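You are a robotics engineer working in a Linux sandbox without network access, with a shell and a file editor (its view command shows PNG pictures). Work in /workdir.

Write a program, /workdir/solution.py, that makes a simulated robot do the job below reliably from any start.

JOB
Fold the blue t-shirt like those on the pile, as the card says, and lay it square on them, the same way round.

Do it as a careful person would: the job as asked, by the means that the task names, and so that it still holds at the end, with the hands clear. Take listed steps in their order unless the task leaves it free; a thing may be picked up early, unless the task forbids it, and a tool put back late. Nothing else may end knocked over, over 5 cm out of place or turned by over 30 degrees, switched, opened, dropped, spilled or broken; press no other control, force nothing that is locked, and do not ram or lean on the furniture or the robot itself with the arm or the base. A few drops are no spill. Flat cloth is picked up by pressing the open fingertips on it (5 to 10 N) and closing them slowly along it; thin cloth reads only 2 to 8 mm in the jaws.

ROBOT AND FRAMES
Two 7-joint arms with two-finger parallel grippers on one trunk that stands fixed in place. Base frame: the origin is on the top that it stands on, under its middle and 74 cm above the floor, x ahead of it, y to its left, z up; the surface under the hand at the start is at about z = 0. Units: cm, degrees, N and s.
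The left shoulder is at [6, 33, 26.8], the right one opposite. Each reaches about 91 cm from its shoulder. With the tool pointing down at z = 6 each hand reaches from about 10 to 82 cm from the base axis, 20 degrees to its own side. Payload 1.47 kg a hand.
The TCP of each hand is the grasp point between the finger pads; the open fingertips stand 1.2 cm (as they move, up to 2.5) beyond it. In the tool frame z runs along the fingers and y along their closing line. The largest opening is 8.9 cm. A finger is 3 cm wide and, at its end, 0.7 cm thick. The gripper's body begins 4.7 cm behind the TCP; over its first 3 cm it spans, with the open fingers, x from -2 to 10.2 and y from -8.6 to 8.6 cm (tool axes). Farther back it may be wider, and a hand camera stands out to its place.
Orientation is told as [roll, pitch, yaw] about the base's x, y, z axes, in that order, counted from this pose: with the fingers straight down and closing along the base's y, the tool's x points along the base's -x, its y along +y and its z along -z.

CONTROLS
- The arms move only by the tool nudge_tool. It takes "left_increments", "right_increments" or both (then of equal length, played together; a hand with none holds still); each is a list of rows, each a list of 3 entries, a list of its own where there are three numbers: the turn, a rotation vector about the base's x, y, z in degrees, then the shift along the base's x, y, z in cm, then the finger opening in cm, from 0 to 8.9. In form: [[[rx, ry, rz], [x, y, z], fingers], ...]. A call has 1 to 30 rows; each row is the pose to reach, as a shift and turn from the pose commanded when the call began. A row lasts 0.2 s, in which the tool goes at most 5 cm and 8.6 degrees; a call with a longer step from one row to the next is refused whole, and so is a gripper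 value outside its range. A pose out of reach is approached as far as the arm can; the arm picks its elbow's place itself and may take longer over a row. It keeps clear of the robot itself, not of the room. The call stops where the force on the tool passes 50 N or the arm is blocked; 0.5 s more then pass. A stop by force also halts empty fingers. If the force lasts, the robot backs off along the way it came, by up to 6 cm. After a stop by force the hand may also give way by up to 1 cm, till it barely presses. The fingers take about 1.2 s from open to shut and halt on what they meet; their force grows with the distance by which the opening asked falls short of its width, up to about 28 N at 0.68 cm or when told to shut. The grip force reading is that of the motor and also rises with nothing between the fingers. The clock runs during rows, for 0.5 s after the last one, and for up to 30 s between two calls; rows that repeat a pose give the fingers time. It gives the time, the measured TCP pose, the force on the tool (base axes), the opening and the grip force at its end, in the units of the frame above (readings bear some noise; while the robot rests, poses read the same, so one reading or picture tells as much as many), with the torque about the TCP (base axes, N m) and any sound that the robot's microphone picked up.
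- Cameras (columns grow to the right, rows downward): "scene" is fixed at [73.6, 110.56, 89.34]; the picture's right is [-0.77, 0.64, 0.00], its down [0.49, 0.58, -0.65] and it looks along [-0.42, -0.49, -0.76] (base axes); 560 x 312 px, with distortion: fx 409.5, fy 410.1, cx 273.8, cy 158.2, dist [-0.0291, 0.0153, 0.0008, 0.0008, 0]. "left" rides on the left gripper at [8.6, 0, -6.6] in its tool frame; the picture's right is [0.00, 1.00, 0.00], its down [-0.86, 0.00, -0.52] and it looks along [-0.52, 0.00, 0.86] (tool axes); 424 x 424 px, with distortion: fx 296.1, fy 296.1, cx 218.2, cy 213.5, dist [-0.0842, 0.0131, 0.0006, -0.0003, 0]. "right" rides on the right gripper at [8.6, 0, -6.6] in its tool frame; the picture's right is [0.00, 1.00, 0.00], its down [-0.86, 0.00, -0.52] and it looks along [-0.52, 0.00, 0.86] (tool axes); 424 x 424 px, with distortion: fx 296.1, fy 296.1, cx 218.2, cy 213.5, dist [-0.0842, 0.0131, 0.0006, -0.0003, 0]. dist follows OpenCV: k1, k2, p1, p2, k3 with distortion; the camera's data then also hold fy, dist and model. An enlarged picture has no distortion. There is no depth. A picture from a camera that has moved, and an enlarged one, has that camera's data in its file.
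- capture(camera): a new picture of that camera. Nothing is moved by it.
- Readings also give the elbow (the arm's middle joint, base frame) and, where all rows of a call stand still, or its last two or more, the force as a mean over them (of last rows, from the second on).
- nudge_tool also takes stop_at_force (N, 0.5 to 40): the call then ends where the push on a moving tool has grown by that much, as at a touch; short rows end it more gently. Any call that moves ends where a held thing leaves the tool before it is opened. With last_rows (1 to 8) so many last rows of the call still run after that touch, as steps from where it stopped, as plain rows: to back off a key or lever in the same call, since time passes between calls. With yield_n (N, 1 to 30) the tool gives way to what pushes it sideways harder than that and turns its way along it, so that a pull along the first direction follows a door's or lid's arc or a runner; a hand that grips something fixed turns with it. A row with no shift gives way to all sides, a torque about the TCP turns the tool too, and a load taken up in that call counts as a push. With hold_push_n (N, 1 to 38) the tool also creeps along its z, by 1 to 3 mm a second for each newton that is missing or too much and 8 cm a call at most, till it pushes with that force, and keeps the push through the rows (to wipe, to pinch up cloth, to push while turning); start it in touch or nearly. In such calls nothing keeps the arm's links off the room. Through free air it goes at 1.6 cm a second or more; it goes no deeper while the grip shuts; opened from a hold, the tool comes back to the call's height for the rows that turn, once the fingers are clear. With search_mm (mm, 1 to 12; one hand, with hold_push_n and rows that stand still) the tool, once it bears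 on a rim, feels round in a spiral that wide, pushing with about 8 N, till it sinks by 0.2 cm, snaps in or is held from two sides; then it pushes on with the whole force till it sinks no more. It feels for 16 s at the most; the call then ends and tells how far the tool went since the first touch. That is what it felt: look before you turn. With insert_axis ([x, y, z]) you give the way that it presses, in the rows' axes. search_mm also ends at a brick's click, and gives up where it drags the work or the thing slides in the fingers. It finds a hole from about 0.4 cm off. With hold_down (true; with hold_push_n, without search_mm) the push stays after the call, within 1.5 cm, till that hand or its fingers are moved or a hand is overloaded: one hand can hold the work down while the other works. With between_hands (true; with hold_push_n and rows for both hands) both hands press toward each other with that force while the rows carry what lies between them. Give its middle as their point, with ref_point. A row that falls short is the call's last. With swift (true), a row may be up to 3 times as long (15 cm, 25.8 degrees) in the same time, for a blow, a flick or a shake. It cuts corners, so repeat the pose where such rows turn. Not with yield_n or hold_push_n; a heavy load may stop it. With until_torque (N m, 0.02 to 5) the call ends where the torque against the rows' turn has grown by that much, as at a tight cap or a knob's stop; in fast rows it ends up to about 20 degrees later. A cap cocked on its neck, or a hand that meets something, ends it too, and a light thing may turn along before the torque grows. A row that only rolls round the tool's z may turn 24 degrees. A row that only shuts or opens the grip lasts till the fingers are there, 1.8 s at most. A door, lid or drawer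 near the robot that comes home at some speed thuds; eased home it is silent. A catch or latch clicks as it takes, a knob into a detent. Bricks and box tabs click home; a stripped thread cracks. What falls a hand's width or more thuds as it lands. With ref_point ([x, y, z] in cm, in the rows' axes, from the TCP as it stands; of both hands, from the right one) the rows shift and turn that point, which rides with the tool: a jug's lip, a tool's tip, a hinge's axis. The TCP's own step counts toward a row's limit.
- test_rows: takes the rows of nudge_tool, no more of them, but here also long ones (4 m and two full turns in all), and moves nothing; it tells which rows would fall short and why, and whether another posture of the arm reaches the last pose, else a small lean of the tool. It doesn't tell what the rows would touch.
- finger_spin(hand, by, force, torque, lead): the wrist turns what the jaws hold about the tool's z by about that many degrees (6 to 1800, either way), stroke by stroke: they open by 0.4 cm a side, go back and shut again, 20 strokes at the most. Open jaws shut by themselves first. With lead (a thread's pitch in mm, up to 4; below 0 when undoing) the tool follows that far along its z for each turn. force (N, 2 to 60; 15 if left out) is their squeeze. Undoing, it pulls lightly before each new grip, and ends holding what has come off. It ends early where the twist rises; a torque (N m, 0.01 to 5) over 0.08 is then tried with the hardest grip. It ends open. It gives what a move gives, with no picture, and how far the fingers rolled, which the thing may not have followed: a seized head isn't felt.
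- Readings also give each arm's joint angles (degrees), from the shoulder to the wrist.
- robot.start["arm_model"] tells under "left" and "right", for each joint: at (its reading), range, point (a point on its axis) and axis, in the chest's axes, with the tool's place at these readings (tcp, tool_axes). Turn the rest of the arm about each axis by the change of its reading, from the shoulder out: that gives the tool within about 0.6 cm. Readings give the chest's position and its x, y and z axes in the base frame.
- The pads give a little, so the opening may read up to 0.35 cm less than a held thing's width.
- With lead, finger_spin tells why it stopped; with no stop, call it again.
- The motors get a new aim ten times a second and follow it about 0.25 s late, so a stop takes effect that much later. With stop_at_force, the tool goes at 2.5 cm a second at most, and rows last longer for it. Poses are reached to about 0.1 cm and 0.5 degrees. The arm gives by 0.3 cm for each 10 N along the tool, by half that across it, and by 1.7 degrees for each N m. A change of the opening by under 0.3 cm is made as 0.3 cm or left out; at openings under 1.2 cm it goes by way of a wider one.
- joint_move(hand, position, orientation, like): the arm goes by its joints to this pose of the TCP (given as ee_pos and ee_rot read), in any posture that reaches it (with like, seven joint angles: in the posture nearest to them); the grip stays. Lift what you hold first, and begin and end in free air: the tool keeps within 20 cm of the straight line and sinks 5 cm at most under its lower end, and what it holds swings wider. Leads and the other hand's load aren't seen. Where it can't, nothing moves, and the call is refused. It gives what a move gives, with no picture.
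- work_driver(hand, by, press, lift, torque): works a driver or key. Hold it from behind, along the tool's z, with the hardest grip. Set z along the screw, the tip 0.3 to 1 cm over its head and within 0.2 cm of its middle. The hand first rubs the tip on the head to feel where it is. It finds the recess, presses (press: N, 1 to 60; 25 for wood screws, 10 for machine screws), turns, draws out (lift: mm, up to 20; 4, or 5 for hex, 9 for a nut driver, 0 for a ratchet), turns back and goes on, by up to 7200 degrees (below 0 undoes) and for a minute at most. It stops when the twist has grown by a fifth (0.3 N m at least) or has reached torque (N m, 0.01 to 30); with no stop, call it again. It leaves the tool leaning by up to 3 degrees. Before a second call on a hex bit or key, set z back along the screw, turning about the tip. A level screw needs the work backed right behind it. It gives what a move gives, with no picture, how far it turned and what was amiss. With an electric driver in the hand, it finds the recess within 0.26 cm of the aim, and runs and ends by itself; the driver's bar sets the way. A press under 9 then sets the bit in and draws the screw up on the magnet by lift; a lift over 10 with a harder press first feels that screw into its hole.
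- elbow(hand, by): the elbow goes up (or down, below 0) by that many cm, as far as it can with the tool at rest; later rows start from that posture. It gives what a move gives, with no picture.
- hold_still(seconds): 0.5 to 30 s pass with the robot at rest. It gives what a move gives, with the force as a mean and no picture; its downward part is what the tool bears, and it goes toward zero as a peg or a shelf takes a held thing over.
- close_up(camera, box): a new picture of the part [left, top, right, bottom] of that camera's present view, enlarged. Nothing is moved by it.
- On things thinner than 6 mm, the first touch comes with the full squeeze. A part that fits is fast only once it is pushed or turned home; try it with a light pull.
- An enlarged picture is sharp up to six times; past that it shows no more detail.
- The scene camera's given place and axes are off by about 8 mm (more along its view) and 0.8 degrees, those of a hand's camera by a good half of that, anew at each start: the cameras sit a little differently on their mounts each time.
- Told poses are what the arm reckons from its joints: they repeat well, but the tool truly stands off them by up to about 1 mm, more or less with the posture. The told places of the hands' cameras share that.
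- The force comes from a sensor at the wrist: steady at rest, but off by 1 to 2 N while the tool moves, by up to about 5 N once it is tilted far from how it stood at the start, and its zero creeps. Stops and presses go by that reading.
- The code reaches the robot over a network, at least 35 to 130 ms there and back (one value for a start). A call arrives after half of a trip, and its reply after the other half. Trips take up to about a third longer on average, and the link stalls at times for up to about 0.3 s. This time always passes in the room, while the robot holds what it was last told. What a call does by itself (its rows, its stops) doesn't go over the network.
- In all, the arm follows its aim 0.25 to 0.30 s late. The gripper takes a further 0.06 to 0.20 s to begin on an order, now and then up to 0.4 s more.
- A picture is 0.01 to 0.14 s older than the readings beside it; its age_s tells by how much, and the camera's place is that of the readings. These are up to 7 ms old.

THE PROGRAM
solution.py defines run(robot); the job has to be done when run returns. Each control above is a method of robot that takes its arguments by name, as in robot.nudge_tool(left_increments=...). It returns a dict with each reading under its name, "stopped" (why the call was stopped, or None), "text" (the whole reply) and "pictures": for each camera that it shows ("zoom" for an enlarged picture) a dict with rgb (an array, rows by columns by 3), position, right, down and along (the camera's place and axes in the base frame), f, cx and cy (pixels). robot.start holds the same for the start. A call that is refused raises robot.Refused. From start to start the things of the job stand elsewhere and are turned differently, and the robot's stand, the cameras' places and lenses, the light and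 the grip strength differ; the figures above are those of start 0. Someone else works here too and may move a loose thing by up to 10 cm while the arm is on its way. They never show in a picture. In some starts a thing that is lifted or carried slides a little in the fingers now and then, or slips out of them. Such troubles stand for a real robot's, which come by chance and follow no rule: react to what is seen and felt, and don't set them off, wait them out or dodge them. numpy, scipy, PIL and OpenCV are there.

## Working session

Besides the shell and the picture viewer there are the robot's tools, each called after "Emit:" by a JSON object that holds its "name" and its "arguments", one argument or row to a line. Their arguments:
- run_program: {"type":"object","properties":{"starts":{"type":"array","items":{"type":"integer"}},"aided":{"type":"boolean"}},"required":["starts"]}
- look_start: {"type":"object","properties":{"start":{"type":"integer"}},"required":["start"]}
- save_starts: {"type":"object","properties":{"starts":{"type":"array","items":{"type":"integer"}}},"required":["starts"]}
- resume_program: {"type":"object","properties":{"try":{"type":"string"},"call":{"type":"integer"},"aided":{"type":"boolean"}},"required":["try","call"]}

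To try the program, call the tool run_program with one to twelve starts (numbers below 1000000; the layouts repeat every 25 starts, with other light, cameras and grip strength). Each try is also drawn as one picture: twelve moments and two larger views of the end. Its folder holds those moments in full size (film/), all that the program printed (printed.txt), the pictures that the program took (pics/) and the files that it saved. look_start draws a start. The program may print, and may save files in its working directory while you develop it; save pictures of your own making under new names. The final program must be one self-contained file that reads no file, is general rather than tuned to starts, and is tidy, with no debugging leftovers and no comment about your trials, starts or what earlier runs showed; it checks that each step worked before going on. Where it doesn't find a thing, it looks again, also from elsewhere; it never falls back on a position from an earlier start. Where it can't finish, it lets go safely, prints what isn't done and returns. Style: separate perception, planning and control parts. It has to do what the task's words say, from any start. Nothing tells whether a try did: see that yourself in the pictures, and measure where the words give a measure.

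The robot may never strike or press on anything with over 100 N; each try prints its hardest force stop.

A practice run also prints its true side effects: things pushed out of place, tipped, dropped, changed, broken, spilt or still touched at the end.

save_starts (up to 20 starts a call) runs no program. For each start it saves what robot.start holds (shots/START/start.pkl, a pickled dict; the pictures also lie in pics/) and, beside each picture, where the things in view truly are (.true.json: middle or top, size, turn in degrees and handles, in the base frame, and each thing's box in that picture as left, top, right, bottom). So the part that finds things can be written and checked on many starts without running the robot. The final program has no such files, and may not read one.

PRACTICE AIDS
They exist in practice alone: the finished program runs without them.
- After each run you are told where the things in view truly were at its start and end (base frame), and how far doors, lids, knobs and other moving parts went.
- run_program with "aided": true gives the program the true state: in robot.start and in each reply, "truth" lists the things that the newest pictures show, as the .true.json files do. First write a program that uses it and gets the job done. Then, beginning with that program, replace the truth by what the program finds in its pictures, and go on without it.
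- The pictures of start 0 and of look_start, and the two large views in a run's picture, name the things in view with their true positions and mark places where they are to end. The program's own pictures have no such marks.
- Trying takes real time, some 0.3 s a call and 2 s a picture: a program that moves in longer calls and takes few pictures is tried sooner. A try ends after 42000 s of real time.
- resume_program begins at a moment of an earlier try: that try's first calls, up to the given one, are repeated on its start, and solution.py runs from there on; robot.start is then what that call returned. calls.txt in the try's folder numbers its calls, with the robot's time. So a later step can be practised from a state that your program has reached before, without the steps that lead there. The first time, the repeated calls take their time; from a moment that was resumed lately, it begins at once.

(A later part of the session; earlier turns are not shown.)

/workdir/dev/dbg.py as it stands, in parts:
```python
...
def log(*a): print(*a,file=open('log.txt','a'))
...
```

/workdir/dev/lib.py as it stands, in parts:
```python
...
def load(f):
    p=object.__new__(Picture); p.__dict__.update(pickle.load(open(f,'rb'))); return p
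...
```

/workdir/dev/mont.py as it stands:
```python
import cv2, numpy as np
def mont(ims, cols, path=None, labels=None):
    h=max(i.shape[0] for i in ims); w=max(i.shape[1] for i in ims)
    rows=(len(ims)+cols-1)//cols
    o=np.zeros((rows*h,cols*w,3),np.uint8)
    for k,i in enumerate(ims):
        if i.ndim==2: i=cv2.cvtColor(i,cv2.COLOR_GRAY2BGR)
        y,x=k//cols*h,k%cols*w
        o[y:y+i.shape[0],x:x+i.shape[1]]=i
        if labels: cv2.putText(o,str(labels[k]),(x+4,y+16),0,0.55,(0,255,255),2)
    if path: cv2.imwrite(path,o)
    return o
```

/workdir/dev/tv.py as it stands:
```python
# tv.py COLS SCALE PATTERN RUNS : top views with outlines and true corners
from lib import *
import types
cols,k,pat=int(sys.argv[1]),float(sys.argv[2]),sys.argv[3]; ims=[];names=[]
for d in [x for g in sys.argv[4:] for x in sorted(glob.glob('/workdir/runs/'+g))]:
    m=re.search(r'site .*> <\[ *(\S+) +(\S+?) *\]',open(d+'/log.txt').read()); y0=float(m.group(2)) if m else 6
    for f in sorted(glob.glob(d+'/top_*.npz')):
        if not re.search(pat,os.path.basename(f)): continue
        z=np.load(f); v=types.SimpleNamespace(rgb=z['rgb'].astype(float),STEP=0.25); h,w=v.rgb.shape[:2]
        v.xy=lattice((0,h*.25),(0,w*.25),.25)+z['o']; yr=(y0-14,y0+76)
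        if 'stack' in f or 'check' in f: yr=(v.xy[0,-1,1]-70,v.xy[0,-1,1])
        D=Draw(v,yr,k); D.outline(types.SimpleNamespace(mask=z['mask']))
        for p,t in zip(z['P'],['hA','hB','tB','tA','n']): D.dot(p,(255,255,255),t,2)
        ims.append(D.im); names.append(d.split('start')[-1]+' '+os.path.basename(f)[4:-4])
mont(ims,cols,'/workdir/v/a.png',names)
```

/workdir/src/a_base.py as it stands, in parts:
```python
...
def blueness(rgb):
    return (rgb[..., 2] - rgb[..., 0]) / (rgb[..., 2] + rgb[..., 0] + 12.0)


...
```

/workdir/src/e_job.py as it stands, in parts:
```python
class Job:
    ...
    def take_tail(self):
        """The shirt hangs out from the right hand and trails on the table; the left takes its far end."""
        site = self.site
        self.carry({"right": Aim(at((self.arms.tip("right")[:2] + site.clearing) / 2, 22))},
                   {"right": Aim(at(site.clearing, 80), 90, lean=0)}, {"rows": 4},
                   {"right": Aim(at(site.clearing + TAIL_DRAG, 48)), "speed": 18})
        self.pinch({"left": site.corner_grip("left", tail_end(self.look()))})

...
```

View /workdir/v/a.png

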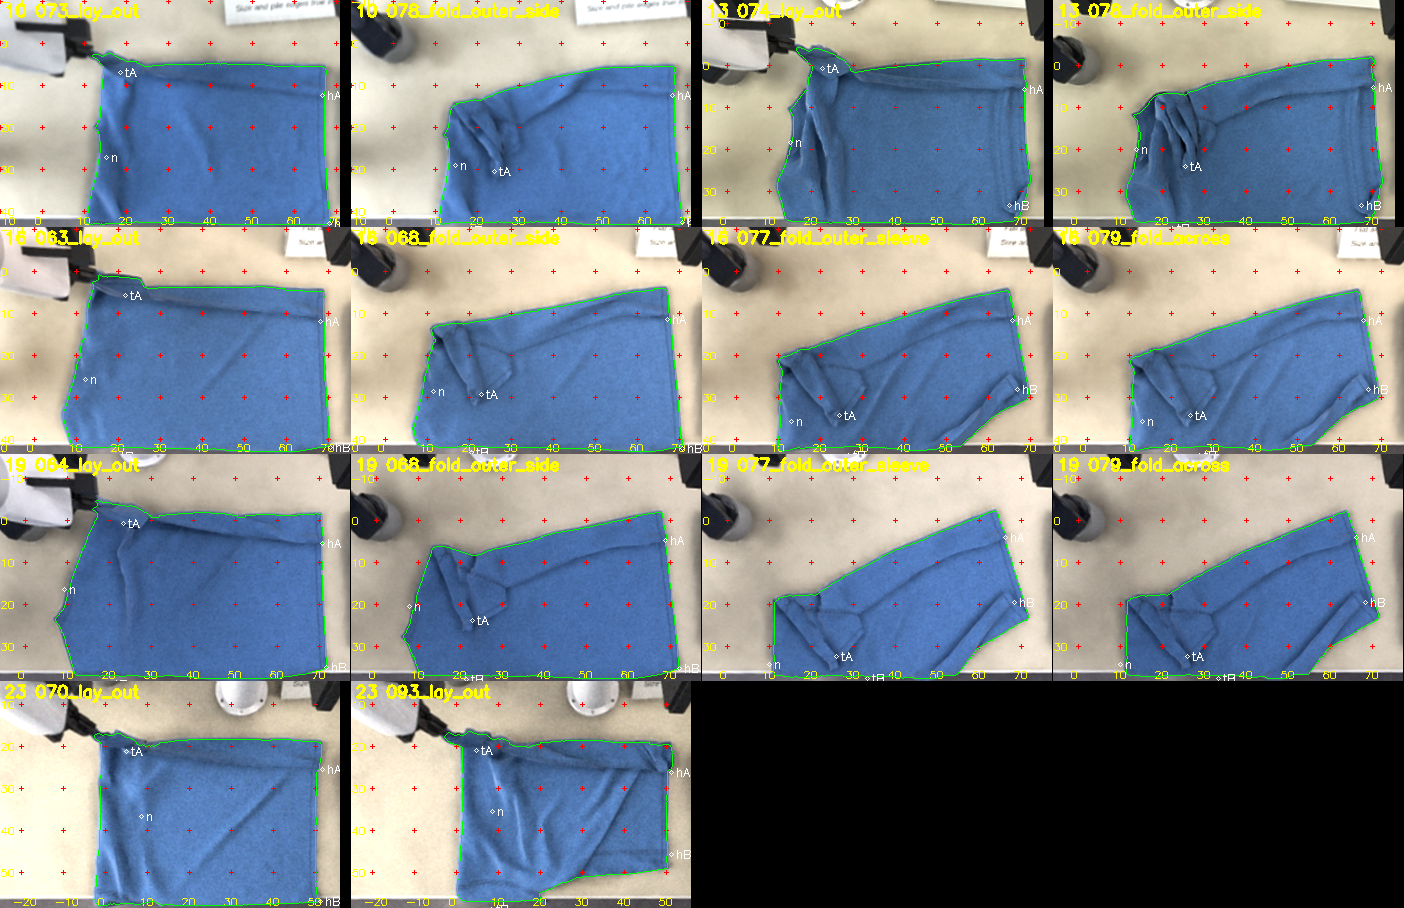

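```bash
cd /workdir && cat > dev/tr.py <<'EOF'
import sys,re,numpy as np
np.set_printoptions(precision=0,suppress=True,linewidth=200)
for d in sys.argv[2:]:
    print('==',d); on=False
    for l in open(f'/workdir/runs/{d}/log.txt'):
        if re.search(sys.argv[1],l): on=True
        if l.startswith('site'): print(l.strip())
        if not on: continue
        V=[np.array(x.split(),float) for x in re.findall(r'(?<![Fq])\[([-\d\. e]+)\]',l)]
        if 'TRUTH' in l:
            hA,hB,tB,tA,n=V[:5]; f=lambda v:'(%3.0f %3.0f %3.0f)'%tuple(v)
            print('      hA',f(hA),'hB',f(hB),'tB',f(tB),'tA',f(tA),'n',f(n),'n-hA %.0f n-hB %.0f'%(np.linalg.norm(n-hA),np.linalg.norm(n-hB)),re.search(r'open (\S+)',l).group(1))
        elif l.startswith('#') and 'REFUSED' not in l: print(l.split()[0],*re.findall(r'\| (\w \[[^\]]*\])',re.sub(' +',' ',l)),'SHORT' if 'short' in l else '')
        elif l.startswith(('>>','STYLE','!!')): print(l.strip()[:100])
EOF
python dev/tr.py STYLE 019_start19 019_start16 | awk '/>> fold_outer_sleeve/{skip=1} /^==/{skip=0} !skip'; python dev/tr.py STYLE 019_start10 019_start13 019_start23 | awk '/>> fold_inner|>> pinch/{skip=1} /^==/{skip=0} !skip' | grep -v '^#'
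```

```text
== 019_start19
site 36.351779952159276 <[11.5 85.2] 1.9 > <[12.4  8. ] 0.0 >
STYLE (-18, 0)
>> lay_out (53.5 -18 0)
#47 l [44.4 69. 56.1] r [44.3 22.9 38. ] 
      hA ( 44  71  57) hB ( 50  62  13) tB ( 47  58 -21) tA ( 44  23  37) n ( 45  28   0) n-hA 71 n-hB 37 0.08
#49 l [44.3 69. 55.9] r [44.4 22.9 38. ] 
      hA ( 44  71  57) hB ( 52  68  13) tB ( 47  58 -22) tA ( 44  23  37) n ( 44  28   0) n-hA 71 n-hB 42 0.09
#51 l [43.4 72.5 22.1] r [43.3 22.9 22. ] 
      hA ( 43  74  23) hB ( 47  79 -22) tB ( 44  36 -47) tA ( 43  23  21) n ( 41  18 -16) n-hA 68 n-hB 61 0.07
#53 l [40.3 72.4 5.9] r [40.4 22.9 6. ] 
      hA ( 40  74   6) hB ( 43  76 -38) tB ( 39  37 -63) tA ( 40  23   5) n ( 38  18 -32) n-hA 68 n-hB 58 0.09
#55 l [ 7.4 72.3 7. ] r [ 7.4 22.8 7. ] 
      hA (  7  74   7) hB ( 37  82 -10) tB ( 40  37 -36) tA (  8  23   6) n ( 38  16  -5) n-hA 67 n-hB 66 0.52
#57 l [-2.2 69.4 8.1] r [-5.7 22.9 27. ] 
      hA ( -2  71   8) hB ( 35  72   1) tB ( 40  20 -15) tA ( -6  23  26) n ( 16  10   0) n-hA 65 n-hB 65 0.71
#59 l [ 3.9 69.4 1.8] r [ 1.4 22.9 16. ] 
      hA (  4  71   2) hB ( 35  72   1) tB ( 39  20 -15) tA (  1  23  15) n ( 16   9   0) n-hA 63 n-hB 65 0.69
#61 l [ 6.9 69.3 13.8] 
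#62 l [15.2 48. 55.9] 
#63 l [15.4 48. 56. ] 
      hA (  6  71   1) hB ( 35  72   1) tB ( 39  20 -15) tA (  1  23  15) n ( 16   9   0) n-hA 62 n-hB 65 0.69
>> fold_inner_sleeve (<[17.   8.8] -9.9 >)
#65 r [24.4 22.7 2.5] 
#66 r [27.4 22.1 14.6] 
>> fold_outer_side ()
#67 l [15.4 48. 56. ] r [ 58.7 -15. 35. ] 
      hA (  5  69   1) hB ( 35  72   1) tB ( 38  21 -18) tA ( 24  23   2) n ( 20   8   0) n-hA 63 n-hB 66 0.62
>> pinch (l:Aim([33.6 69.6  0. ] y103) r:Aim([33.6 20.6  0. ] y103))
#69 l [33.5 69.7 2.2] r [33.5 20.6 2.1] 
#70 l [33.7 69.6 0.2] 
#71 r [33.6 20.7 0.3] 
#72 l [33.7 69.6 0.3] r [33.6 20.7 0.3] 
#73 l [19.4 66.3 2.1] r [41.1 22.3 2.1] 
      hA (  4  66   1) hB ( 20  68   2) tB ( 42  26 -18) tA ( 32  25   3) n ( 31   9   0) n-hA 63 n-hB 60 0.52
#75 l [17.5 65.9 14.2] r [39.2 21.9 14.1] 
== 019_start16
site 41.57812374078108 <[20.9 67.6] 2.0 > <[17.6  6. ] 0.0 >
STYLE (-28, 5)
>> lay_out (53.5 -28 5)
#46 l [49.5 61.7 61. ] r [49.6 20.9 33. ] 
      hA ( 48  63  62) hB ( 56  69  18) tB ( 59  64 -15) tA ( 49  22  33) n ( 50  34  -2) n-hA 71 n-hB 40 0.09
#48 l [49.6 61.6 61. ] r [49.6 20.9 33. ] 
      hA ( 48  63  62) hB ( 56  63  18) tB ( 58  60 -16) tA ( 49  22  33) n ( 50  35  -2) n-hA 70 n-hB 36 0.09
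#50 l [48.6 70.2 22.2] r [48.5 20.9 26.9] 
      hA ( 48  72  24) hB ( 50  78 -22) tB ( 50  30 -43) tA ( 48  22  27) n ( 43  21 -12) n-hA 62 n-hB 59 0.07
#52 l [45.6 70.1 5.9] r [45.6 20.9 11. ] 
      hA ( 45  72   7) hB ( 47  77 -38) tB ( 48  29 -59) tA ( 45  22  11) n ( 40  21 -28) n-hA 62 n-hB 58 0.08
#54 l [12.5 70.1 7. ] r [12.5 21. 12.1] 
      hA ( 13  72   8) hB ( 40  80 -11) tB ( 45  34 -35) tA ( 12  22  11) n ( 42  20  -5) n-hA 61 n-hB 60 0.51
#56 l [ 3.1 67.4 8.1] r [-0.3 20.9 27. ] 
      hA (  4  69   9) hB ( 42  71   0) tB ( 44  19 -16) tA ( -1  22  26) n ( 25  12   0) n-hA 62 n-hB 61 0.71
#58 l [ 9.1 67.4 1.8] r [ 6.6 20.9 15.9] 
      hA (  9  69   3) hB ( 42  71   0) tB ( 44  20 -16) tA (  6  22  16) n ( 26  12   0) n-hA 59 n-hB 61 0.69
#60 l [12.1 67.4 13.8] 
#61 l [20.5 46. 56. ] 
#62 l [20.6 46. 56.1] 
      hA ( 12  68   1) hB ( 42  71   0) tB ( 44  20 -16) tA (  6  22  16) n ( 26  12   0) n-hA 58 n-hB 61 0.69
>> fold_inner_sleeve (<[22.6  8.1] -10.0 >)
#64 r [30.1 21.9 2.5] 
#65 r [32.9 21.5 14.5] 
>> fold_outer_side ()
#66 l [20.6 46. 56. ] r [ 58.6 -15.1 35. ] 
#67 l [20.6 46. 56.1] 
      hA ( 11  67   1) hB ( 42  71   0) tB ( 43  20 -18) tA ( 30  23   2) n ( 29  12   0) n-hA 58 n-hB 61 0.61
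>> pinch (l:Aim([38.8 68.4  0. ] y101) r:Aim([38.8 19.3  0. ] y101))
#69 l [38.8 68.4 2.1] r [38.9 19.3 2.3] 
#70 l [38.9 68.5 0.4] 
#71 r [38.8 19.4 0.2] 
#72 l [38.8 68.5 0.3] r [38.8 19.3 0.2] 
#73 l [25.6 66. 2.1] r [43.3 20. 2. ] 
      hA ( 12  66   1) hB ( 28  68   1) tB ( 45  24 -17) tA ( 34  24   3) n ( 34  12   0) n-hA 58 n-hB 56 0.51
#75 l [23.6 65.6 14.2] r [41.3 19.6 14.2] 
== 019_start10
site 41.788190535055904 <[19.9 53.6] 1.0 > <[18.8  4. ] 0.0 >
STYLE (-38, 0)
>> lay_out (55.4 -38 0)
      hA ( 49  52  67) hB ( 55  52  22) tB ( 50  49 -12) tA ( 49  19  26) n ( 49  34  -1) n-hA 70 n-hB 29 0.09
      hA ( 50  52  67) hB ( 55  54  22) tB ( 50  51 -12) tA ( 49  19  27) n ( 49  35  -1) n-hA 70 n-hB 30 0.09
      hA ( 49  70  22) hB ( 44  78 -22) tB ( 49  33 -48) tA ( 48  18  21) n ( 45  19 -15) n-hA 63 n-hB 60 0.11
      hA ( 46  70   6) hB ( 44  76 -38) tB ( 44  34 -64) tA ( 45  18   5) n ( 42  19 -31) n-hA 63 n-hB 58 0.11
      hA ( 14  70   7) hB ( 41  78 -13) tB ( 45  32 -39) tA ( 14  18   5) n ( 41  20  -7) n-hA 59 n-hB 59 0.44
      hA (  4  67   8) hB ( 43  68  -1) tB ( 45  16 -16) tA (  0  18  26) n ( 27  16   1) n-hA 57 n-hB 55 0.61
      hA ( 10  67   2) hB ( 43  68  -2) tB ( 45  17 -16) tA (  7  18  15) n ( 27  15   0) n-hA 55 n-hB 55 0.61
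      hA ( 12  67   1) hB ( 43  68  -2) tB ( 45  17 -16) tA (  7  18  15) n ( 27  15   0) n-hA 54 n-hB 55 0.61
== 019_start13
site 36.41099800636472 <[11.8 65.9] 5.5 > <[12.4  8. ] 0.0 >
STYLE (-38, -8)
>> lay_out (54.8 -38 -8)
      hA ( 43  56  67) hB ( 50  49  22) tB ( 48  54 -12) tA ( 44  23  27) n ( 42  40  -0) n-hA 70 n-hB 26 0.09
      hA ( 43  56  67) hB ( 52  51  22) tB ( 48  55 -12) tA ( 44  23  27) n ( 42  40  -1) n-hA 70 n-hB 27 0.09
      hA ( 43  73  32) hB ( 48  70 -15) tB ( 43  47 -44) tA ( 43  22  21) n ( 41  26 -14) n-hA 66 n-hB 45 0.1
      hA ( 40  73  15) hB ( 42  68 -31) tB ( 40  48 -60) tA ( 40  23   5) n ( 37  25 -30) n-hA 66 n-hB 43 0.1
      hA (  7  73  16) hB ( 41  77  -8) tB ( 40  39 -35) tA (  7  23   6) n ( 36  26  -4) n-hA 59 n-hB 51 0.47
      hA ( -2  71   9) hB ( 33  67   2) tB ( 40  22 -15) tA ( -6  22  26) n ( 18  16   1) n-hA 59 n-hB 53 0.64
      hA (  4  71   3) hB ( 33  67   2) tB ( 40  22 -15) tA (  1  23  15) n ( 18  15   0) n-hA 58 n-hB 54 0.62
      hA (  6  71   2) hB ( 33  67   2) tB ( 40  22 -15) tA (  1  23  15) n ( 18  15   0) n-hA 57 n-hB 54 0.63
== 019_start23
site 56.63183918842762 <[34.9 48. ] 4.2 > <[ 32.6 -11. ] 0.0 >
STYLE (-18, -8)
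>> lay_out (54.4 -18 -8)
      hA ( 64  52  57) hB ( 57  58  12) tB ( 62  35 -20) tA ( 64   5  38) n ( 61  20   8) n-hA 59 n-hB 38 0.11
      hA ( 64  52  57) hB ( 65  58  11) tB ( 63  36 -20) tA ( 64   5  37) n ( 61  20   8) n-hA 59 n-hB 39 0.1
      hA ( 64  54  31) hB ( 64  58 -15) tB ( 62  25 -42) tA ( 63   5  21) n ( 59  17 -10) n-hA 57 n-hB 42 0.11
      hA ( 61  54  15) hB ( 62  58 -31) tB ( 60  24 -58) tA ( 60   5   5) n ( 56  17 -26) n-hA 56 n-hB 42 0.11
      hA ( 28  54  16) hB ( 58  64 -10) tB ( 59  16 -34) tA ( 27   5   6) n ( 58  15  -2) n-hA 53 n-hB 49 0.47
      hA ( 18  52   9) hB ( 57  51   0) tB ( 60  -1 -11) tA ( 14   5  26) n ( 36   9   0) n-hA 48 n-hB 47 0.61
      hA ( 24  52   3) hB ( 57  51   0) tB ( 60  -1 -12) tA ( 21   5  15) n ( 37   9   0) n-hA 45 n-hB 47 0.61
      hA ( 26  52   1) hB ( 57  51   0) tB ( 60  -1 -12) tA ( 21   5  15) n ( 37   9   0) n-hA 44 n-hB 47 0.62
```

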